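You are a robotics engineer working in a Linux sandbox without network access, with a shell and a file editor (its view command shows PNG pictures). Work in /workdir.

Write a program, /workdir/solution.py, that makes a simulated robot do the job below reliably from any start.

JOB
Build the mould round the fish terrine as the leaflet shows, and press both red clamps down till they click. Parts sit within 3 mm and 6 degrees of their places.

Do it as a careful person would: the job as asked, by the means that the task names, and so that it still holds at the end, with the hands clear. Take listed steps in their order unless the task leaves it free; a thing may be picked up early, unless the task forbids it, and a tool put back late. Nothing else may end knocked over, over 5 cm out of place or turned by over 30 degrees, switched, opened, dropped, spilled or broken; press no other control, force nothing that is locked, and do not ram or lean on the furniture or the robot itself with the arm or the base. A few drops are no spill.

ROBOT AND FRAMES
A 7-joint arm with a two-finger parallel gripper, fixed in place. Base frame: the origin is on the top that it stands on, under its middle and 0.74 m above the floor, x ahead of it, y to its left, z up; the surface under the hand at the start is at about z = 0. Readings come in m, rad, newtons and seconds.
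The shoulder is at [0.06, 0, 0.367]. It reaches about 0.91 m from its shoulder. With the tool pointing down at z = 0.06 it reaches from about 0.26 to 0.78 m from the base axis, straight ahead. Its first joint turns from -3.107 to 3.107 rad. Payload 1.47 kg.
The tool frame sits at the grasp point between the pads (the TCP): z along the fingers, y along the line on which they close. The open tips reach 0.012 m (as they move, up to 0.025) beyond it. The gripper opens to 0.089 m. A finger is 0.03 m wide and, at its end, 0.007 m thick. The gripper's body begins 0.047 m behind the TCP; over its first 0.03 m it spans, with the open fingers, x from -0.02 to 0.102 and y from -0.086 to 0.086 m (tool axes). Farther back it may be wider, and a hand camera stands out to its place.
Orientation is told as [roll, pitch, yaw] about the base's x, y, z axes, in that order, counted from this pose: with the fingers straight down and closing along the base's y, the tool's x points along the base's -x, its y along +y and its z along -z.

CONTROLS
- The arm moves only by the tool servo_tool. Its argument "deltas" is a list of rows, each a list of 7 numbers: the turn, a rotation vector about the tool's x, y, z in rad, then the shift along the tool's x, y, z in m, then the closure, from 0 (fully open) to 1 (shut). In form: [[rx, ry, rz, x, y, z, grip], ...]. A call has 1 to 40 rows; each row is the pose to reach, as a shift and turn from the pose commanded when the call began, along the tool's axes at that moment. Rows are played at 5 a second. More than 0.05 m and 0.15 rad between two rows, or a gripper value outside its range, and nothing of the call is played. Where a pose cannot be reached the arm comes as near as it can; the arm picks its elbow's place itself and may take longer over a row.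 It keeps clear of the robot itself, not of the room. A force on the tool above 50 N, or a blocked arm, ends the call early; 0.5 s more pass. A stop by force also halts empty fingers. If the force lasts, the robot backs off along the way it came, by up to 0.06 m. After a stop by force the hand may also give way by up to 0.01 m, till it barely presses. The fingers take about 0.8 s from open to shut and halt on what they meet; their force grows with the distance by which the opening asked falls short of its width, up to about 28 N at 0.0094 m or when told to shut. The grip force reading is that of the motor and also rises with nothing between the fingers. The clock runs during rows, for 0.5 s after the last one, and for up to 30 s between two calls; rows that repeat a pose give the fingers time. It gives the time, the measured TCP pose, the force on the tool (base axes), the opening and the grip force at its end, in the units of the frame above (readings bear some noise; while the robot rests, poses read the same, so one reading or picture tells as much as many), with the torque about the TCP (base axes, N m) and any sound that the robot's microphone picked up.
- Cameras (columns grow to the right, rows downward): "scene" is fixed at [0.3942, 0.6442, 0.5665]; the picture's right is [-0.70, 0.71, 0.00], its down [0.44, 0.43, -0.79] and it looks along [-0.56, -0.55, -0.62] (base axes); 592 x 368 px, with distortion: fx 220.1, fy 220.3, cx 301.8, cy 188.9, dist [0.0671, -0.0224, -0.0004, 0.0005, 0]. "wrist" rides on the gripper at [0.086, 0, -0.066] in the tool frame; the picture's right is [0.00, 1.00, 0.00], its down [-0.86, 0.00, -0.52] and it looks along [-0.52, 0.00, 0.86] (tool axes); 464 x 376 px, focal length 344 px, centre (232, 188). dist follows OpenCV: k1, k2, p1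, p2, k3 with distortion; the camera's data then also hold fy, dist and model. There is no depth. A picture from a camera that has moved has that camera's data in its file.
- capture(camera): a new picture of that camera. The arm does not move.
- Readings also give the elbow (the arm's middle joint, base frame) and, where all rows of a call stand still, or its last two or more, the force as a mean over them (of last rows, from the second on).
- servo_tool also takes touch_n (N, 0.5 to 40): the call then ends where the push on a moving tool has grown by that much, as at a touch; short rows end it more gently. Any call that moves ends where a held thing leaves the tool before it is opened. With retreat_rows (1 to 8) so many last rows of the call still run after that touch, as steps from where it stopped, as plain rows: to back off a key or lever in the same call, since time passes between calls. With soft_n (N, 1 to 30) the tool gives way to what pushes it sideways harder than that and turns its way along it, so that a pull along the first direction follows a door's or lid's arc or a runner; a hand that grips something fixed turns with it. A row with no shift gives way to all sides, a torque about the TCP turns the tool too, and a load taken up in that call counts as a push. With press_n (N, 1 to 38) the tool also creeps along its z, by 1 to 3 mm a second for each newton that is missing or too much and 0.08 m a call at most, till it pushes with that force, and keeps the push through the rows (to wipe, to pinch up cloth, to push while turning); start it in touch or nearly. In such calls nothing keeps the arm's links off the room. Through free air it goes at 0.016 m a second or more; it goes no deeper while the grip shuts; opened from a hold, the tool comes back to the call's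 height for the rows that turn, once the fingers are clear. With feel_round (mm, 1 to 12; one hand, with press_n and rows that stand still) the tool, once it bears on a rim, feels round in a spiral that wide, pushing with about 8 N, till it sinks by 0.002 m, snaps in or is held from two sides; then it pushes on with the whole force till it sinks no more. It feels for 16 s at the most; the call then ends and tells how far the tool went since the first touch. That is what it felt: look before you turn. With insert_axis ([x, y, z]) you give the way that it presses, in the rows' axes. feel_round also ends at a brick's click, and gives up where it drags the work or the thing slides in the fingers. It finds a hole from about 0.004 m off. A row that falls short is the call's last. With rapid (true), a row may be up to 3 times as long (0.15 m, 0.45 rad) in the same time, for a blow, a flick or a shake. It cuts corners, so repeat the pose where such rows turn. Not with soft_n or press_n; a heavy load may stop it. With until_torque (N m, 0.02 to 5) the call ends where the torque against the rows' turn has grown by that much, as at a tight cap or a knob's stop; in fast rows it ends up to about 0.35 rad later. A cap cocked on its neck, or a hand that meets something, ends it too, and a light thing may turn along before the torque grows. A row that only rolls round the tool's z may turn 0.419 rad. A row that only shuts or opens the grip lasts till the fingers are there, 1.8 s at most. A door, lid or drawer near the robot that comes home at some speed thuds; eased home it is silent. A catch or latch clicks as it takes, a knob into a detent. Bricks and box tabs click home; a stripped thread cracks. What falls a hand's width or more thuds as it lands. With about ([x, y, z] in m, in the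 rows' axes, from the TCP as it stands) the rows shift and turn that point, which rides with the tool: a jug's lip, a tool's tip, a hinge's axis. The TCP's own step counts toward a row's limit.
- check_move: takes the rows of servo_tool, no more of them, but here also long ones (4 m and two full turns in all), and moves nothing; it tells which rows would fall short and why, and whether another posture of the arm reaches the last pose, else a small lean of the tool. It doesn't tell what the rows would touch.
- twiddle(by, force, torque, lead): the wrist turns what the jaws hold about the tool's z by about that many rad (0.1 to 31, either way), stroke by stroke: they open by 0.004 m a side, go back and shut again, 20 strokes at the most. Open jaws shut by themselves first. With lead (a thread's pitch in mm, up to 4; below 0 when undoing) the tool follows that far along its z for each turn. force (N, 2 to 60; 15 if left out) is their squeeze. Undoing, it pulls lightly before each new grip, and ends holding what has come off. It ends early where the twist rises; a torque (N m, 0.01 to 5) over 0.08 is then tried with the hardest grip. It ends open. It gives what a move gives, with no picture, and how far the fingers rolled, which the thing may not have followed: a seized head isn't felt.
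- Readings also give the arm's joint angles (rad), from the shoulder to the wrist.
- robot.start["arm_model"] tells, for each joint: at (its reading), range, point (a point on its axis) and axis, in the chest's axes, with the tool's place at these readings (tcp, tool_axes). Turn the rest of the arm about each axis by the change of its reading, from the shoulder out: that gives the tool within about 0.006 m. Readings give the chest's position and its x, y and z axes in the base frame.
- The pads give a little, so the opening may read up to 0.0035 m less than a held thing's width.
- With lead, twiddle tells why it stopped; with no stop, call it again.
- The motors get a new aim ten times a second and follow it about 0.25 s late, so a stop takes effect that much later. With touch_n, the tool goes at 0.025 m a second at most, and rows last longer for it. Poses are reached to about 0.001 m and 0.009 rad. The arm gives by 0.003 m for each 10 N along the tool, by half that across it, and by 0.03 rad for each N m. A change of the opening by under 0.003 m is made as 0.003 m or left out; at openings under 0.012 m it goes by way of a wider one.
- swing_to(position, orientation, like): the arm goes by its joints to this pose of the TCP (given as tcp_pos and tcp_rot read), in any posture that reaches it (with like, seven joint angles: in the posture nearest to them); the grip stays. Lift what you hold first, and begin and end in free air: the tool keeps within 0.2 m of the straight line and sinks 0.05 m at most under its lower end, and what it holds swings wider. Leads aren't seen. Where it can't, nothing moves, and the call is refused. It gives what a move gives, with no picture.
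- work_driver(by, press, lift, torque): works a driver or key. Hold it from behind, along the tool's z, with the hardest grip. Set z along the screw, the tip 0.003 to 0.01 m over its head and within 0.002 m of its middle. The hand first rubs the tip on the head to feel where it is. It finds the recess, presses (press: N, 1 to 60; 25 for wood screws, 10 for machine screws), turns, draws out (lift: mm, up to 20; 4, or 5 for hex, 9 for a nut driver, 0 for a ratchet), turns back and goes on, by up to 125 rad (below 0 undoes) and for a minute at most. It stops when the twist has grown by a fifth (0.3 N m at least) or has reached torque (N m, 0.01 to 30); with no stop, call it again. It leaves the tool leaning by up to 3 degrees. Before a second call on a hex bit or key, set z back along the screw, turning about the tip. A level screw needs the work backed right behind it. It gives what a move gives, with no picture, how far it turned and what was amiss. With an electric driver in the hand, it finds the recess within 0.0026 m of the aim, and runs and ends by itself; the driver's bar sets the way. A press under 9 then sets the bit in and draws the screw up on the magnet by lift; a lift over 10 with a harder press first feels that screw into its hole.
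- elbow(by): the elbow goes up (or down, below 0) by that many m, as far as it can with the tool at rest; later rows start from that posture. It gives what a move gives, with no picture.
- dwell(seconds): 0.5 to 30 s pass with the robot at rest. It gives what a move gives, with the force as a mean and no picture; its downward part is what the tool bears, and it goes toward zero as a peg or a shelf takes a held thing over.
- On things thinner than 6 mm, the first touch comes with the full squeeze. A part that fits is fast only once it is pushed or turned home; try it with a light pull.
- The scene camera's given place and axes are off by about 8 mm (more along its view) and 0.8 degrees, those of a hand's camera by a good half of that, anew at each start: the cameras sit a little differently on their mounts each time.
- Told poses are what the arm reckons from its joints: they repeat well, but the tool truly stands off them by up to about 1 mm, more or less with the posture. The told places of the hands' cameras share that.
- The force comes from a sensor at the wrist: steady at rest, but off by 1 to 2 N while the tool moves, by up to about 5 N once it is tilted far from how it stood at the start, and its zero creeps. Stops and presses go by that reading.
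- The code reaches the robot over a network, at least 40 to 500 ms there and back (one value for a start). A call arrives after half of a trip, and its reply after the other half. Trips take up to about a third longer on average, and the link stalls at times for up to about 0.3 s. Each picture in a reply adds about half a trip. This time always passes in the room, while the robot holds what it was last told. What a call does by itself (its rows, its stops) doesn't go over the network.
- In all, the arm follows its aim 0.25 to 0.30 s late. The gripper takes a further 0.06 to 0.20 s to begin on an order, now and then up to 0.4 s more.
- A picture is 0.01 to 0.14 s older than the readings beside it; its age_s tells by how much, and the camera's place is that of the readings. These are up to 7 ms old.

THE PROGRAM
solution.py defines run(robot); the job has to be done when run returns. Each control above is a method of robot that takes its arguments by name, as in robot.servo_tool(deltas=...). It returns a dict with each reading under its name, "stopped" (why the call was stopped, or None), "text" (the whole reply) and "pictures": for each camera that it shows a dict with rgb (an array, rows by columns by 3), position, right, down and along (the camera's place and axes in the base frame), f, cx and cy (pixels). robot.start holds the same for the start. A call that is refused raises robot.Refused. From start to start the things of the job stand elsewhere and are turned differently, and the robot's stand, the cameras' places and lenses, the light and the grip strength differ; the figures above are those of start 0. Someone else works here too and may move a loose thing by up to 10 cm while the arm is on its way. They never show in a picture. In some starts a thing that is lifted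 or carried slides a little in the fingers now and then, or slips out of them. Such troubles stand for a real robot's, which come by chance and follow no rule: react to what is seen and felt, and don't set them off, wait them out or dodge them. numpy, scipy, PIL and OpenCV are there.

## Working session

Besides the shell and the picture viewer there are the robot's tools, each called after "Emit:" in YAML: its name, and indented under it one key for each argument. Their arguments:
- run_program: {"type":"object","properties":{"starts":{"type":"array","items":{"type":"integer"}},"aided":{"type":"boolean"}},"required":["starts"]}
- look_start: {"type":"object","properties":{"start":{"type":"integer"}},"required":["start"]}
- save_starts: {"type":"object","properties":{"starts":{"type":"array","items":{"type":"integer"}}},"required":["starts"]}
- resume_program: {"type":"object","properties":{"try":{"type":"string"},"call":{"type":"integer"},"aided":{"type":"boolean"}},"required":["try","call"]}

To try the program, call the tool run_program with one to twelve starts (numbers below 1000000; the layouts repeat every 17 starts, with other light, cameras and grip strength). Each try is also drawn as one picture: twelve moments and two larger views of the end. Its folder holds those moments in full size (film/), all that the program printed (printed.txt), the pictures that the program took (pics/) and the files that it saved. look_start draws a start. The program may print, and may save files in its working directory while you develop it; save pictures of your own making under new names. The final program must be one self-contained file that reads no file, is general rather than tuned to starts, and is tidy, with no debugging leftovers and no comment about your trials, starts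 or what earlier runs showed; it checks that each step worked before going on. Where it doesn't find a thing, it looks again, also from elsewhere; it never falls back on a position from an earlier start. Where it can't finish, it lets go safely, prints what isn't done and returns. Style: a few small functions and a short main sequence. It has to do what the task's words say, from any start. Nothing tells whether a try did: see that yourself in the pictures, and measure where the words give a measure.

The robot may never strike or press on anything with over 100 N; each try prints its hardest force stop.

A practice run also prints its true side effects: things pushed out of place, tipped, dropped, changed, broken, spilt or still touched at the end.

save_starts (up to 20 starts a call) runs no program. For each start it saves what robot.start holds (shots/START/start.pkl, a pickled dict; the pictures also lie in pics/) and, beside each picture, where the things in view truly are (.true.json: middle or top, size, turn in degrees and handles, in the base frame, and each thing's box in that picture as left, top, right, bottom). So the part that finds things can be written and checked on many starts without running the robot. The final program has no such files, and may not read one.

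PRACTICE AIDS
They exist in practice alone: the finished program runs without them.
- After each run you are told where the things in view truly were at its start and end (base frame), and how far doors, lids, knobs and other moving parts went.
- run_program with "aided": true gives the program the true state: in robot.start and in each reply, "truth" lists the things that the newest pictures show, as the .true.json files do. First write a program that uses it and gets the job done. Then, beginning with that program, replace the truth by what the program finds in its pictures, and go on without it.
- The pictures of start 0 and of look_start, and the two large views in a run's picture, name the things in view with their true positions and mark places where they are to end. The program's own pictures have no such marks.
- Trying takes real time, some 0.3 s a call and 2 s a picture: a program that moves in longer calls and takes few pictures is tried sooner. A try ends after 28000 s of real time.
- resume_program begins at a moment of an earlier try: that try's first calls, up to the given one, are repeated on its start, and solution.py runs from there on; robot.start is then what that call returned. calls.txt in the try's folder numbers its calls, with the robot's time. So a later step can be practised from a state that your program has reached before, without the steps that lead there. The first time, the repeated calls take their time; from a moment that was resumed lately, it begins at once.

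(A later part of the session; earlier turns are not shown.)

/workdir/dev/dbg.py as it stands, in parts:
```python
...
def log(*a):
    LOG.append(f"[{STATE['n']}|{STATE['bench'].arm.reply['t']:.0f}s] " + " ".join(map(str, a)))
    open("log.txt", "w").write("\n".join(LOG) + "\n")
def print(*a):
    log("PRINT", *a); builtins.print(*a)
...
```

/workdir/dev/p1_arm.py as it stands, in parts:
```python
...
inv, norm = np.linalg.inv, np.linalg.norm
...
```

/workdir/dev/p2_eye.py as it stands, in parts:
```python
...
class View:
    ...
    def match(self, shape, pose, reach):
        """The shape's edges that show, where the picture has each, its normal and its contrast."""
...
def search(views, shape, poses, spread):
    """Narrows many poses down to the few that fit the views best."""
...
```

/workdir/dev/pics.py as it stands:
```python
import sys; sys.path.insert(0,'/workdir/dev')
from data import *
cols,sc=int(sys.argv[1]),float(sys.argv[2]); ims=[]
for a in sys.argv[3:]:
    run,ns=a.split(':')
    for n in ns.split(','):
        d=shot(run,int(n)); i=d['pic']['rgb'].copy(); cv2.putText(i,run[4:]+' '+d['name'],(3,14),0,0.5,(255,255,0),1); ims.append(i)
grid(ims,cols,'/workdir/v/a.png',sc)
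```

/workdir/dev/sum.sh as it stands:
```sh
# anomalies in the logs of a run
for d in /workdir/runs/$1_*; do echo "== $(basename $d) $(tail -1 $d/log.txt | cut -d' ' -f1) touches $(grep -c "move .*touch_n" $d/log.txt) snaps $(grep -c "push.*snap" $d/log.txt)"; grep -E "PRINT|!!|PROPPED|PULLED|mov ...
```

Emit:
run_program:
  starts: [36,39,40,42,45]
  aided: true

```text
start 36: the program ran to its end; ended at 1470 s after 731 calls; force stops 1, the hardest at 50 N; side effects: none; picture: runs/032_start36/film.png
truly, at the start (base frame, m): mould base middle [0.433, -0.172, 0.016], turned 174.0 degrees; long side plate middle [0.69, -0.293, 0.037], turned 180.0 degrees; end plate middle [0.748, -0.221, 0.037], turned 180.0 degrees; long side plate middle [0.69, -0.365, 0.037], turned 180.0 degrees; end plate middle [0.632, -0.221, 0.037], turned 180.0 degrees; fish terrine middle [0.156, -0.221, 0.029], turned -179.0 degrees; pressing board middle [0.157, -0.297, 0.022], turned -179.0 degrees; bridge clamp middle [0.158, -0.358, 0.051], turned -89.0 degrees; bridge clamp middle [0.159, -0.41, 0.051], turned -89.0 degrees
truly, at the end (base frame, m): mould base middle [0.433, -0.172, 0.016], turned 174.0 degrees; long side plate middle [0.429, -0.203, 0.049], turned 174.0 degrees; end plate middle [0.752, -0.228, 0.037], turned 178.0 degrees; long side plate middle [0.683, -0.427, 0.011], turned -3.0 degrees; end plate middle [0.39, -0.136, 0.049], turned 174.0 degrees; fish terrine middle [0.433, -0.172, 0.051], turned 174.0 degrees; pressing board middle [0.157, -0.297, 0.022], turned -179.0 degrees; bridge clamp middle [0.158, -0.357, 0.051], turned -89.0 degrees; bridge clamp middle [0.159, -0.409, 0.051], turned -89.0 degrees; plate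 drainer middle [0.692, -0.298, 0.01], turned 178.0 degrees; terrine mould leaflet middle [0.477, -0.568, 0.133], turned 179.0 degrees

start 39: the program ran to its end; ended at 1483 s after 729 calls; force stops 0; side effects: none; picture: runs/032_start39/film.png
truly, at the start (base frame, m): mould base middle [0.334, 0.003, 0.016], turned -29.0 degrees; long side plate middle [0.562, 0.117, 0.037], turned -135.0 degrees; end plate middle [0.551, 0.209, 0.037], turned -135.0 degrees; long side plate middle [0.613, 0.066, 0.037], turned -135.0 degrees; end plate middle [0.47, 0.126, 0.037], turned -135.0 degrees; fish terrine middle [0.145, -0.175, 0.029], turned -136.0 degrees; pressing board middle [0.198, -0.23, 0.022], turned -136.0 degrees; bridge clamp middle [0.241, -0.274, 0.051], turned -46.0 degrees; bridge clamp middle [0.278, -0.311, 0.051], turned -46.0 degrees; terrine mould leaflet middle [0.521, -0.282, 0.133], turned -135.0 degrees; terrine tray middle [0.207, -0.238, 0.009], turned -136.0 degrees
truly, at the end (base frame, m): mould base middle [0.334, 0.003, 0.016], turned -29.0 degrees; long side plate middle [0.32, -0.024, 0.049], turned 151.0 degrees; end plate middle [0.261, 0.044, 0.049], turned -119.0 degrees; long side plate middle [0.35, 0.03, 0.049], turned 151.0 degrees; end plate middle [0.408, -0.038, 0.049], turned -119.0 degrees; fish terrine middle [0.335, 0.003, 0.051], turned -29.0 degrees; pressing board middle [0.335, 0.003, 0.094], turned -29.0 degrees; bridge clamp middle [0.291, 0.028, 0.063], turned -29.0 degrees; bridge clamp middle [0.378, -0.021, 0.063], turned -29.0 degrees; terrine mould leaflet middle [0.521, -0.283, 0.133], turned -135.0 degrees; plate drainer middle [0.555, 0.123, 0.01], turned -135.0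 degrees; terrine tray middle [0.206, -0.24, 0.009], turned -136.0 degrees

start 40: the program ran to its end; ended at 1164 s after 579 calls; force stops 0; side effects: none; picture: runs/032_start40/film.png
truly, at the start (base frame, m): mould base middle [0.384, -0.005, 0.016], turned -13.0 degrees; long side plate middle [0.602, 0.157, 0.037], turned -131.0 degrees; end plate middle [0.586, 0.248, 0.037], turned -131.0 degrees; long side plate middle [0.656, 0.109, 0.037], turned -131.0 degrees; end plate middle [0.51, 0.16, 0.037], turned -131.0 degrees; fish terrine middle [0.158, -0.156, 0.029], turned -133.0 degrees; pressing board middle [0.213, -0.208, 0.022], turned -133.0 degrees; bridge clamp middle [0.257, -0.251, 0.051], turned -43.0 degrees; bridge clamp middle [0.295, -0.286, 0.051], turned -43.0 degrees; terrine mould leaflet middle [0.607, -0.202, 0.133], turned -132.0 degrees; terrine tray middle [0.221, -0.216, 0.009], turned -133.0 degrees
truly, at the end (base frame, m): mould base middle [0.384, -0.005, 0.016], turned -13.0 degrees; long side plate middle [0.377, -0.035, 0.049], turned 167.0 degrees; end plate middle [0.302, 0.013, 0.049], turned -103.0 degrees; long side plate middle [0.39, 0.025, 0.049], turned 167.0 degrees; end plate middle [0.466, -0.024, 0.049], turned 77.0 degrees; pressing board middle [0.384, -0.004, 0.094], turned -12.0 degrees; bridge clamp middle [0.335, 0.006, 0.063], turned -13.0 degrees; bridge clamp middle [0.433, -0.016, 0.063], turned -13.0 degrees; terrine mould leaflet middle [0.608, -0.202, 0.133], turned -132.0 degrees; plate drainer middle [0.587, 0.163, 0.01], turned -130.0 degrees; terrine tray middle [0.251, -0.247, 0.009], turned -134.0 degrees

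start 42: the program ran to its end; ended at 1067 s after 519 calls; force stops 0; side effects: none; picture: runs/032_start42/film.png
truly, at the start (base frame, m): mould base middle [0.491, 0.042, 0.016], turned -132.0 degrees; long side plate middle [0.657, 0.241, 0.037], turned -137.0 degrees; end plate middle [0.65, 0.333, 0.037], turned -137.0 degrees; long side plate middle [0.706, 0.188, 0.037], turned -137.0 degrees; end plate middle [0.565, 0.254, 0.037], turned -137.0 degrees; fish terrine middle [0.23, -0.088, 0.029], turned -135.0 degrees; pressing board middle [0.284, -0.142, 0.022], turned -135.0 degrees; bridge clamp middle [0.327, -0.186, 0.051], turned -45.0 degrees; bridge clamp middle [0.364, -0.222, 0.051], turned -45.0 degrees; terrine mould leaflet middle [0.672, -0.133, 0.133], turned -136.0 degrees; terrine tray middle [0.292, -0.151, 0.009], turned -135.0 degrees
truly, at the end (base frame, m): mould base middle [0.491, 0.042, 0.016], turned -132.0 degrees; long side plate middle [0.468, 0.062, 0.049], turned -132.0 degrees; end plate middle [0.435, -0.022, 0.049], turned 139.0 degrees; long side plate middle [0.515, 0.021, 0.049], turned -132.0 degrees; end plate middle [0.547, 0.104, 0.049], turned 138.0 degrees; fish terrine middle [0.492, 0.041, 0.051], turned -132.0 degrees; pressing board middle [0.492, 0.041, 0.094], turned -131.0 degrees; bridge clamp middle [0.524, 0.079, 0.063], turned 48.0 degrees; bridge clamp middle [0.458, 0.004, 0.063], turned 48.0 degrees; terrine mould leaflet middle [0.684, -0.141, 0.133], turned -133.0 degrees; terrine tray middle [0.278, -0.142, 0.009], turned -133.0 degrees; plate drainer middle [0.657, 0.241, 0.01], turned -137.0 degrees

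start 45: the program ran to its end; ended at 508 s after 237 calls; force stops 3, the hardest at 58 N; side effects: none; picture: runs/032_start45/film.png
truly, at the start (base frame, m): mould base middle [0.47, -0.311, 0.016], turned 98.0 degrees; long side plate middle [0.694, -0.342, 0.037], turned 179.0 degrees; end plate middle [0.751, -0.271, 0.038], turned 179.0 degrees; long side plate middle [0.693, -0.413, 0.037], turned 179.0 degrees; end plate middle [0.637, -0.269, 0.037], turned 179.0 degrees; fish terrine middle [0.139, -0.224, 0.029], turned -176.0 degrees; pressing board middle [0.144, -0.3, 0.022], turned -176.0 degrees; bridge clamp middle [0.148, -0.362, 0.051], turned -86.0 degrees; bridge clamp middle [0.152, -0.414, 0.051], turned -86.0 degrees
truly, at the end (base frame, m): mould base middle [0.47, -0.311, 0.016], turned 98.0 degrees; long side plate middle [0.439, -0.315, 0.049], turned 98.0 degrees; end plate middle [0.75, -0.274, 0.037], turned 179.0 degrees; long side plate middle [0.623, -0.374, 0.02], turned -158.0 degrees; end plate middle [0.636, -0.272, 0.037], turned 179.0 degrees; fish terrine middle [0.47, -0.311, 0.051], turned -82.0 degrees; pressing board middle [0.144, -0.3, 0.022], turned -176.0 degrees; bridge clamp middle [0.148, -0.362, 0.051], turned -86.0 degrees; bridge clamp middle [0.152, -0.413, 0.051], turned -86.0 degrees; terrine mould leaflet middle [0.583, -0.59, 0.133], turned 180.0 degrees
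```

```bash
cd /workdir; sh dev/sum.sh 032 110 | grep -v -E "dropped; trying|move False"
```

```text
== 032_start36 [237|1464s] touches 38 snaps 0
[45|245s] !! DROPPED long plate 0.1 [ 0.5511 -0.2845  0.2056]
[78|472s] PRINT the fingers missed the long plate; trying again
[91|578s] !! NOT SEATED long plate [ 0.0123 -0.0019 -0.0194 -0.1188 -0.0092  0.0012] err [ 11.6  66.2 -11.9] -
[97|631s] PRINT the fingers missed the long plate; trying again
[118|758s] PROPPED long plate
[141|911s] PROPPED long plate
[163|1032s] PRINT the long plate did not go in; trying again
[191|1203s] PRINT the long plate did not go in; trying again
[219|1373s] PRINT the long plate did not go in; trying again
[237|1464s] !! FAILED long plate the long plate is out of reach
== 032_start39 [218|1480s] touches 31 snaps 2
[29|154s] PULLED [ 0.0063 -0.0064]
[39|255s] !! DROPPED long plate 0.12 [0.5633 0.0512 0.2055]
[67|450s] PROPPED long plate
[82|526s] PRINT the long plate slipped out; trying again
[103|645s] PRINT the fingers met something at the long plate; trying again
[124|767s] !! DRAGGED [0.03 0.  ]
[139|859s] PROPPED long plate
[161|1002s] !! DROPPED end plate 0.08 [0.4298 0.1174 0.2012]
[184|1185s] PRINT the pressing board slipped out; trying again
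[204|1332s] !! NOT SEATED clamp [ 0.0006  0.0138 -0.0021  0.0306 -0.0032 -0.0006] err [-0.4 -0.6 -0.6] -0.1 ti
== 032_start40 [166|1160s] touches 26 snaps 2
[29|159s] PULLED [ 0.032  -0.0302]
[39|261s] !! DROPPED long plate 0.06 [0.6157 0.091  0.2054]
[67|452s] PROPPED long plate
[89|596s] !! DROPPED end plate 0.23 [0.4396 0.1192 0.2012]
[98|668s] PRINT the fingers met something at the end plate; trying again
[126|848s] PROPPED end plate
== 032_start42 [148|1063s] touches 24 snaps 2
[33|209s] !! DROPPED long plate 0.1 [0.6028 0.1461 0.2055]
[56|412s] !! DROPPED end plate 0.21 [0.5615 0.2143 0.2016]
[93|745s] !! DROPPED clamp 0.14 [ 0.384  -0.1812  0.2314]
[114|845s] !! DRAGGED [-0.0212  0.0212]
[129|937s] PROPPED clamp
== 032_start45 [76|508s] touches 5 snaps 0
[33|216s] !! DROPPED long plate 0.23 [ 0.5488 -0.3388  0.2048]
[76|508s] !! FAILED long plate the long plate does not stay where it was seen
```

```bash
cd /workdir; g() { grep -v -E "    fit|  base|seek (tray|drainer)|ways|PRINT" runs/032_start$1/log.txt | awk -F'[][|]' -v a=$2 -v b=$3 '$2>=a && $2<=b' | cut -c1-165; }; g 36 46 91; echo; g 36 118 163; echo;  grep -v "seek [td]" runs/032_start45/log.txt | awk -F'[][|]' '$2>=59' | cut -c1-150; echo; g 39 197 204;  OMP_NUM_THREADS=1 python dev/pics.py 4 0.8 032_start36:78,88,90,155,157,158 032_start45:59,62,63,64,73,74
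```

```text
[51|264s] seek long plate err [-35.1  46.2 -33.7] -0.5 tilt 88.9/4
[54|317s] approach long plate err [-1.2  0.6 -1.1] -0.1 tilt 3.5/4 standing [0.    0.    0.046] tool z [ 0.15 -0.06 -0.99] [-0.5  0.9  0.   1.4  0.1  0.8 -0.5]
[54|320s]   move True {'touch_n': 4} [-0.0001 -0.0004 -0.0003] 0.0296  None
[54|327s]   shut 0.0096 [0.3, -1.4, -0.4]
[54|332s] picked 0.0081 [-0.1, 0.1, -2.8]
[55|334s]   in hand [ 0.  0.  0. -0. -0. -0.] err [-1.3 -2.8 -3.6] -0.0 tilt 0.2/8
[56|337s]   in hand [ 0.  0.  0. -0.  0. -0.] err [-2.9 -2.  -2.5] -0.0 tilt 0.3/8
[56|340s]   move False {'touch_n': 3.0} [0.0007 0.0002 0.0474] 0.0081 row 2: the force on the tool changed by None
[57|341s]   in hand [ 0.  0. -0.  0. -0. -0.] err [-1.9 -1.8 -2.8] 0.5 tilt 0.2/6
[57|345s]   move True {'touch_n': 3.0} [-0.0012  0.0001  0.0006] 0.0081  None
[57|349s] put
[59|357s] SEATED long plate [-0.      0.0005  0.      0.      0.      0.0024] err [-0.6  0.3  0. ] -0.0 tilt 0.0/0
[78|466s] approach long plate err [288.   35.4  29.7] 3.0 tilt 95.2/0 lying [ 0.    -0.005  0.033] tool z [ 0.04  0.09 -1.  ] [-0.7  1.1  0.5  1.  -0.4  1.1 -0.2]
[78|470s]   move True {'touch_n': 4} [-0.0004  0.0002 -0.0005] 0.0757  None
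[78|472s]   shut 0.0 [-0.3, -0.1, 0.2]
[84|493s] seek long plate err [255.4 -13.4 -12. ] 5.5 tilt 0.0/0
[87|546s] approach long plate err [256.3 -11.6  -7.7] 5.4 tilt 1.2/0 standing [0.    0.    0.046] tool z [ 0.   -0.02 -1.  ] [-0.3  0.9 -0.   1.3  0.   1.  -0.3]
[87|549s]   move True {'touch_n': 4} [ 0.0001 -0.0003  0.0001] 0.0296  None
[87|551s]   shut 0.0039 [-0.4, -0.1, 0.4]
[87|556s] picked 0.0039 [0.1, -0.2, 0.0]
[88|559s]   in hand [ 0.  0.  0.  0. -0. -0.] err [ -1.1  61.7 119.4] 0.0 tilt 0.3/0
[89|562s]   in hand [-0.  0.  0.  0. -0.  0.] err [ 0.2 61.8 78.2] 0.0 tilt 0.3/0
[89|566s]   move True {'touch_n': 3.0} [-0.      0.0001  0.0001] 0.0039  None
[89|570s] put
[91|578s] !! NOT SEATED long plate [ 0.0123 -0.0019 -0.0194 -0.1188 -0.0092  0.0012] err [ 11.6  66.2 -11.9] -0.1 tilt 6.8/0

[118|737s] approach long plate err [-1.3 -0.6 -0.6] -0.5 tilt 95.4/96 lying [-0.0582 -0.005   0.033 ] tool z [ 0.31  0.02 -0.95] [-1.5  0.2  0.6  2.8  1.5  0.1 -2.1]
[118|740s]   move True {'touch_n': 4} [-0.0001 -0.      0.0003] 0.0759  None
[118|742s]   shut 0.0663 [-0.8, -2.5, 3.4]
[118|745s] picked 0.0663 [-0.6, 0.0, -1.0]
[118|755s]   move True {'touch_n': 3} [-0.0973  0.0314  0.0588] 0.0663  None
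[118|758s] PROPPED long plate
[138|838s] seek long plate err [-0.8 -0.3  0.3] -0.4 tilt 80.6/81
[141|891s] approach long plate err [ 0.5 -0.8  0.1] -0.3 tilt 81.0/81 lying [ 0.0291 -0.005   0.033 ] tool z [ 0.12  0.27 -0.96] [-0.9  1.1  0.2  1.1  0.1  1.1 -1.4]
[141|894s]   move True {'touch_n': 4} [ 0.0001 -0.0002 -0.0004] 0.0757  None
[141|896s]   shut 0.066 [-0.4, -0.2, 0.5]
[141|901s] picked 0.066 [-0.4, -0.7, -1.3]
[141|907s]   move False {'touch_n': 3} [-0.0001  0.0005  0.0024] 0.066 row 3: the force on the tool changed by None
[141|911s] PROPPED long plate
[156|980s] approach long plate err [ 0.4 -0.7 -0.2] -0.5 tilt 78.7/79 leaning [0.   0.   0.05] tool z [ 0.14 -0.97 -0.19] [-0.1  1.  -0.4  1.5 -1.   0.5  0.6]
[156|983s]   move True {'touch_n': 4} [ 0.0002 -0.0004 -0.0002] 0.02  None
[156|985s]   shut 0.0091 [-0.6, -1.7, 5.4]
[156|991s] picked 0.0039 [-0.5, -0.1, -1.1]
[157|994s]   in hand [ 0. -0.  0.  0.  0.  0.] err [0.1 0.2 1.5] -0.1 tilt 0.2/1
[158|997s]   in hand [ 0.  0.  0. -0.  0.  0.] err [-0.2 -0.4  1.9] -0.1 tilt 0.1/1
[158|1000s]   move False {'touch_n': 3.0} [ 0.0002 -0.0003  0.0567] 0.0039 row 2: the force on the tool changed by None
[159|1001s]   in hand [ 0.  0.  0. -0.  0.  0.] err [0.1 0.1 1.2] -0.1 tilt 0.1/1
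[159|1003s]   move False {'touch_n': 3.0} [0.0004 0.     0.0565] 0.0039 row 2: the force on the tool changed by None
[160|1004s]   in hand [ 0. -0.  0.  0. -0.  0.] err [-0.7 -0.4  1.6] -0.1 tilt 0.4/1
[160|1007s]   move False {'touch_n': 3.0} [-0.0008  0.      0.0565] 0.0039 row 2: the force on the tool changed by None
[161|1008s]   in hand [ 0.  0.  0.  0. -0.  0.] err [-0.2  0.3  2.1] -0.1 tilt 0.2/2
[161|1011s]   move False {'touch_n': 3.0} [ 0.0005 -0.0008  0.0563] 0.0039 row 2: the force on the tool changed by None
[162|1012s]   in hand [ 0.  0.  0.  0. -0.  0.] err [-0.1 -0.2  1.7] -0.1 tilt 0.2/2
[162|1015s]   move False {'touch_n': 3.0} [-0.      0.0007  0.0565] 0.0039 row 2: the force on the tool changed by None
[163|1016s]   in hand [ 0.  0.  0.  0. -0.  0.] err [-0.2 -0.2  1.2] -0.1 tilt 0.2/2
[163|1018s]   move False {'touch_n': 3.0} [0.0006 0.0006 0.0564] 0.0039 row 2: the force on the tool changed by None
[163|1029s]   move False {'touch_n': 3} [-0.0017 -0.0014  0.0293] 0.0039 row 6: the force on the tool changed by None

[60|382s]     fit long plate 2 0.08 [ 0.5269 -0.4819  0.004 ] -0.007 0.0
[60|382s]     fit long plate 2 0.3 [ 0.5262 -0.4879 -0.0059] -0.0 1.071
[60|382s]     fit long plate 2 0.36 [ 0.5466 -0.4906 -0.0245] 0.007 1.311
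[60|390s]   ways [1010.6 1011.8 1023. ] 3.2
[61|402s]   move False {} [-0.0017  0.0425  0.0228] 0.088 row 8: the force on the tool passed its None
[62|402s]     fit long plate 2 0.24 [ 0.5442 -0.4952  0.004 ] -0.0 0.0
[62|402s]     fit long plate 2 0.32 [ 0.5441 -0.5017 -0.0195] 0.057 1.296
[62|402s]     fit long plate 2 0.43 [ 0.5547 -0.4917  0.0072] 0.004 1.341
[62|410s]   ways [1008.9 1009.  1009.3] 3.0
[64|422s]     fit long plate 2 0.18 [ 0.5542 -0.4941  0.004 ] 0.009 0.0
[64|422s]     fit long plate 2 0.28 [ 0.5462 -0.4991  0.0011] 0.093 1.288
[64|422s]     fit long plate 2 0.49 [ 0.5378 -0.5011 -0.0159] 0.004 1.481
[64|430s]   ways [1008.9 1009.3 1009.8] 3.0
[65|442s]   move False {} [-0.0012  0.0284  0.0125] 0.0876 row 8: the force on the tool passed its None
[66|442s]     fit long plate 2 0.28 [ 0.5412 -0.4976  0.004 ] 0.003 0.0
[66|442s]     fit long plate 2 0.29 [ 0.5401 -0.5064 -0.0235] -0.001 1.394
[66|442s]     fit long plate 2 0.44 [ 0.5027 -0.4978  0.0218] 0.008 1.672
[66|450s]   ways [1008.7 1009.2 1009.2] 3.0
[68|462s]     fit long plate 2 0.24 [ 0.5045 -0.4945  0.004 ] -0.032 0.0
[68|462s]     fit long plate 2 0.32 [ 0.5075 -0.494   0.0293] 0.011 1.76
[68|462s]     fit long plate 2 0.36 [ 0.4704 -0.498   0.0001] -0.014 1.63
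[68|470s]   ways [1008.9 1009.2 1009.3] 3.0
[68|480s]   move False {} [-0.001   0.0044  0.0257] 0.0308 row 12: the force on the tool passed it None
[70|486s]     fit long plate 2 0.12 [ 0.4761 -0.5005  0.004 ] 0.003 0.0
[70|486s]     fit long plate 2 0.32 [ 0.475  -0.4983  0.002 ] -0.019 1.674
[70|486s]     fit long plate 2 0.28 [ 0.4634 -0.5194 -0.0003] -0.001 1.614
[76|508s]     fit long plate 6 0.28 [ 0.6584 -0.503   0.004 ] 3.048 0.0
[76|508s]     fit long plate 6 0.69 [ 0.6123 -0.3431  0.0242] 0.392 1.686
[76|508s] seek long plate err [2.1 0.4 0.1] 0.5 tilt 96.6/97
[76|508s] !! FAILED long plate the long plate does not stay where it was seen

[197|1270s] SEATED pressing board [-0.0001 -0.0012  0.      0.      0.      0.0055] err [-0.4  0.5  0. ] 0.3 tilt 0.0/0
[200|1299s] approach clamp err [ 0.2  4.4 -0.5] -0.2 tilt 0.0/6 standing [0.    0.    0.072] tool z [ 0.21  0.2  -0.96] [-1.   0.5 -0.4  2.1 -2.5 -0.8  0.6]
[200|1302s]   move True {'touch_n': 4} [-0.0003 -0.0001 -0.0003] 0.04  None
[200|1304s]   shut 0.014 [1.6, -0.7, 0.8]
[200|1308s] picked 0.014 [1.2, -0.2, -0.2]
[201|1312s]   in hand [-0.     -0.053   0.0126 -0.6792  0.      0.    ] err [ -1.5 -21.8 -10.7] 0.1 tilt 38.8/3
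[202|1317s]   in hand [-0.     -0.0551  0.0126 -0.7091  0.     -0.    ] err [ -1.1 -21.8 -12.8] -0.0 tilt 1.9/39
[202|1320s]   move True {'touch_n': 8} [-0.0001  0.     -0.0004] 0.014  None
[202|1324s] put
[204|1332s] !! NOT SEATED clamp [ 0.0006  0.0138 -0.0021  0.0306 -0.0032 -0.0006] err [-0.4 -0.6 -0.6] -0.1 tilt 1.8/1
```

View /workdir/v/a.png

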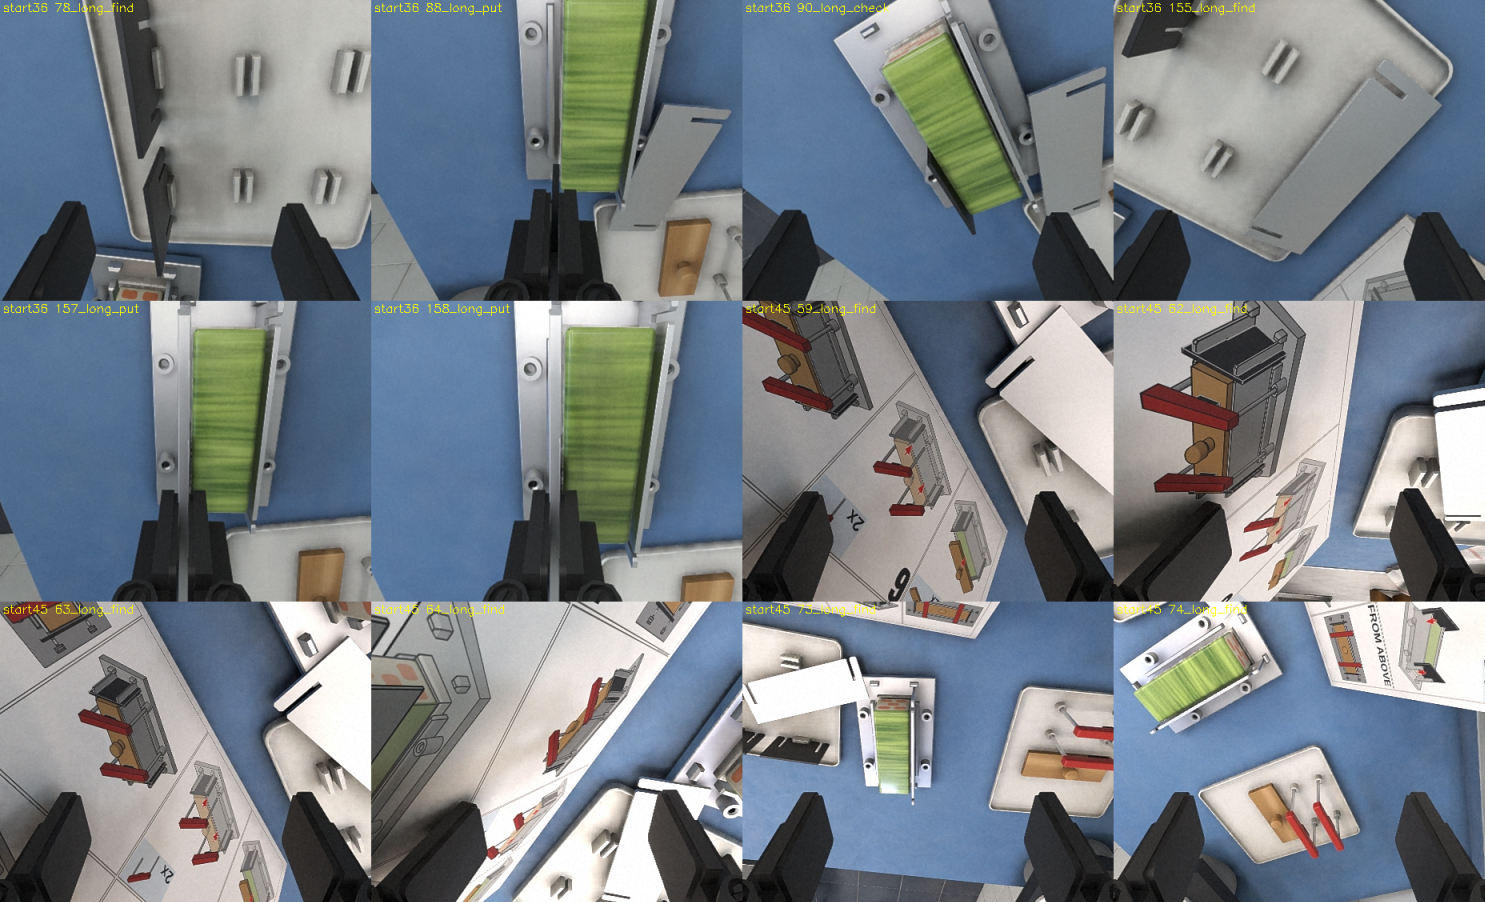

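```bash
cd /workdir; grep -A1 "Part(CLAMP" dev/p3_old.py; for r in 031_start37 031_start38 031_start41 032_start42; do sed -n '/approach clamp.*leaning/,/SEATED/p' runs/$r/log.txt | grep -E "shut|picked|in hand|SEATED|fit clamp" | cut -c1-150; done; python - <<'E'
import glob,re,collections,numpy as np
S=collections.defaultdict(list)
for f in glob.glob('/workdir/runs/02[5-9]_*/log.txt')+glob.glob('/workdir/runs/03*_*/log.txt'):
    last=[]
    for l in open(f):
        m=re.match(r'\[(\d+)\|.*    fit (\D+) (\d) ([\d.]+)',l)
        if m: last.append((m[2],int(m[3]),float(m[4]),int(m[1])));continue
        m=re.search(r'(seek|approach|SEATED) (\D+?) (\[.*?\] )?err \[(.*?)\]',l)
        if m:
            e=np.linalg.norm([float(x) for x in m[4].split()]); nv=6 if m[1]=='seek' else 2
            c=[x for x in last if x[0]==m[2] and x[1]>=nv and (nv==6 or x[1]==2)]
            if c: S[m[2],m[1],e<7].append(max(x[2] for x in c if x[3]==c[-1][3]))
            last=[]
for k in sorted(S): v=np.sort(S[k]); print(k,len(v),v[:6] if k[2] else v[-8:],np.median(v).round(2))
E
```

```text
    Part(CLAMP, [shift(x, 0, 0.018) @ CROSSWISE for x in (0.05, -0.05)], grip=0.072, width=0.014, wide=0.04,
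         clear=0.03, play=0.003, touch=8, lead_in=0.009, floor=0.088, slack=(0, 0.001, 0.008, 0.05, 0, 0)),
[197|1368s]   shut 0.0192 [-0.8, 0.7, 0.2]
[197|1375s] picked 0.0192 [-0.5, 0.8, -1.1]
[198|1378s]     fit clamp 1 0.27 [0.261  0.3431 0.1353] -1.986 0.023
[198|1378s]     fit clamp 1 0.73 [0.2956 0.3278 0.1422] -1.986 0.496
[198|1378s]   in hand [-0.      0.0411  0.0073  0.4978 -0.      0.    ] err [ 1.2 -0.2 -2.1] 0.2 tilt 28.4/28
[199|1384s]     fit clamp 1 0.23 [0.225  0.3578 0.0604] -1.981 0.481
[199|1384s]     fit clamp 1 0.68 [0.2584 0.3432 0.048 ] -1.981 0.007
[199|1384s]   in hand [ 0.      0.0408  0.0076  0.4921 -0.     -0.    ] err [ 0.8  0.1 -1.6] 0.5 tilt 0.4/1
[201|1400s]     fit clamp 2 0.67 [0.259  0.3441 0.018 ] -1.99 0.0
[201|1400s]     fit clamp 2 0.69 [0.2588 0.344  0.0172] -1.99 0.001
[201|1400s]     fit clamp 2 0.69 [0.2587 0.344  0.0172] -1.99 0.002
[201|1400s] SEATED clamp [-0.0003 -0.     -0.      0.      0.     -0.0076] err [-0.  -0.1  0.5] -0.0 tilt 0.0/0
[245|1689s]   shut 0.0196 [0.6, -1.4, 3.2]
[245|1696s] picked 0.0144 [1.1, -1.5, 1.7]
[246|1699s]     fit clamp 1 0.36 [0.4344 0.0325 0.1339] -2.63 0.017
[246|1699s]     fit clamp 1 0.49 [0.4378 0.0264 0.1291] -2.63 0.09
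[246|1699s]   in hand [ 0.      0.0074 -0.0056  0.0901 -0.      0.    ] err [-2.1 -0.   0.4] -0.7 tilt 5.2/6
[247|1704s]     fit clamp 1 0.35 [0.4301 0.041  0.0549] -2.63 0.1
[247|1704s]     fit clamp 1 0.46 [0.4346 0.0331 0.0471] -2.63 0.005
[247|1704s]   in hand [-0.      0.0078 -0.0063  0.0944 -0.     -0.    ] err [-2.6  0.2 -0.4] -0.7 tilt 0.3/2
[249|1719s]     fit clamp 2 0.68 [0.4343 0.0333 0.018 ] -2.632 0.0
[249|1719s]     fit clamp 2 0.7 [0.4337 0.0332 0.0171] -2.632 0.006
[249|1719s]     fit clamp 2 0.7 [0.4337 0.0332 0.0171] -2.632 0.006
[249|1719s] SEATED clamp [ 0.0001 -0.0001  0.      0.      0.     -0.0021] err [ 0.5 -0.6  0.5] 0.2 tilt 0.0/0
[127|880s]   shut 0.0192 [-0.1, -1.3, 2.5]
[127|886s] picked 0.0144 [0.3, -0.8, -1.0]
[128|889s]     fit clamp 1 0.51 [ 0.3142 -0.3712  0.1358] -2.993 0.039
[128|889s]     fit clamp 1 0.56 [ 0.3144 -0.3721  0.1284] -2.993 0.057
[128|889s]   in hand [ 0.      0.0037  0.0011  0.0386 -0.      0.    ] err [ 1.1 -0.5  6.3] 0.5 tilt 2.2/3
[129|893s]     fit clamp 1 0.42 [ 0.313  -0.3675  0.0477] -2.993 0.0
[129|893s]     fit clamp 1 0.51 [ 0.313  -0.368   0.0408] -2.993 0.017
[129|893s]   in hand [ 0.      0.0045 -0.0062  0.0548  0.      0.    ] err [ 0.9 -0.9 -0.7] 0.5 tilt 1.0/1
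[131|909s]     fit clamp 2 0.68 [ 0.3128 -0.3673  0.018 ] -2.996 0.0
[131|909s]     fit clamp 2 0.69 [ 0.313  -0.3668  0.0172] -2.996 0.007
[131|909s]     fit clamp 2 0.69 [ 0.313  -0.3668  0.0172] -2.996 0.006
[131|909s] SEATED clamp [-0.     -0.0003  0.      0.      0.     -0.002 ] err [ 1.1 -0.9  0.5] 0.4 tilt 0.0/0
[144|1014s]   shut 0.0188 [-0.4, -2.0, 3.0]
[144|1021s] picked 0.014 [-0.6, -0.9, -1.8]
[145|1026s]     fit clamp 1 0.33 [0.4593 0.0043 0.1324] 2.416 0.003
[145|1026s]     fit clamp 1 0.4 [0.4946 0.0442 0.1513] 2.416 0.708
[145|1026s]   in hand [-0.     -0.0539  0.0165 -0.7099 -0.      0.    ] err [  0.  -23.2 -11.2] 0.4 tilt 40.6/1
[146|1031s]     fit clamp 1 0.4 [ 0.4235 -0.0364  0.0696] 2.422 0.73
[146|1031s]     fit clamp 1 0.4 [ 0.4218 -0.0384  0.0668] 2.422 0.731
[146|1031s]   in hand [ 0.      0.0007 -0.0022  0.0213 -0.      0.    ] err [ 0.  -0.4 -0.6] -0.2 tilt 41.8/42
[148|1048s]     fit clamp 2 0.64 [0.4591 0.0041 0.018 ] 2.414 0.0
[148|1048s]     fit clamp 2 0.65 [0.4603 0.0041 0.0171] 2.415 0.016
[148|1048s]     fit clamp 2 0.65 [0.4604 0.0041 0.0171] 2.415 0.016
[148|1048s] SEATED clamp [-0.     -0.0003 -0.      0.      0.     -0.0045] err [-0.7 -0.8  0.5] 0.3 tilt 0.0/0
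('clamp', 'SEATED', np.True_) 13 [0.61 0.65 0.65 0.69 0.69 0.69] 0.7
('clamp', 'approach', np.True_) 30 [0.57 0.63 0.64 0.64 0.65 0.66] 0.7
('clamp', 'seek', np.False_) 1 [0.28] 0.28
('clamp', 'seek', np.True_) 35 [0.28 0.32 0.33 0.33 0.33 0.35] 0.42
('drainer', 'seek', np.False_) 2 [0.6  0.61] 0.6
('drainer', 'seek', np.True_) 83 [0.57 0.58 0.58 0.58 0.61 0.61] 0.69
('end plate', 'SEATED', np.True_) 21 [0.52 0.54 0.56 0.58 0.59 0.59] 0.62
('end plate', 'approach', np.False_) 1 [0.38] 0.38
('end plate', 'approach', np.True_) 79 [0.49 0.57 0.57 0.58 0.63 0.63] 0.71
('end plate', 'seek', np.True_) 52 [0.49 0.5  0.5  0.53 0.53 0.53] 0.59
('long plate', 'SEATED', np.False_) 1 [0.39] 0.39
('long plate', 'SEATED', np.True_) 22 [0.64 0.64 0.65 0.67 0.67 0.7 ] 0.72
('long plate', 'approach', np.False_) 24 [0.48 0.48 0.49 0.49 0.5  0.51 0.51 0.52] 0.43
('long plate', 'approach', np.True_) 69 [0.49 0.58 0.6  0.63 0.64 0.64] 0.72
('long plate', 'seek', np.False_) 4 [0.3  0.41 0.42 0.44] 0.42
('long plate', 'seek', np.True_) 48 [0.54 0.54 0.54 0.56 0.56 0.56] 0.62
('mould base', 'seek', np.False_) 7 [0.33 0.33 0.35 0.36 0.37 0.39 0.45] 0.36
('mould base', 'seek', np.True_) 21 [0.33 0.34 0.34 0.34 0.36 0.38] 0.47
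('pressing board', 'SEATED', np.True_) 7 [0.78 0.8  0.8  0.8  0.81 0.81] 0.8
('pressing board', 'approach', np.True_) 8 [0.85 0.85 0.86 0.88 0.88 0.89] 0.88
('pressing board', 'seek', np.True_) 15 [0.64 0.66 0.66 0.66 0.67 0.67] 0.68
('terrine', 'SEATED', np.True_) 15 [0.77 0.78 0.81 0.83 0.84 0.85] 0.86
('terrine', 'approach', np.True_) 16 [0.75 0.77 0.79 0.79 0.82 0.83] 0.85
('terrine', 'seek', np.True_) 14 [0.62 0.62 0.65 0.67 0.68 0.7 ] 0.7
('tray', 'seek', np.False_) 1 [0.31] 0.31
('tray', 'seek', np.True_) 89 [0.5  0.52 0.53 0.53 0.54 0.55] 0.7
```

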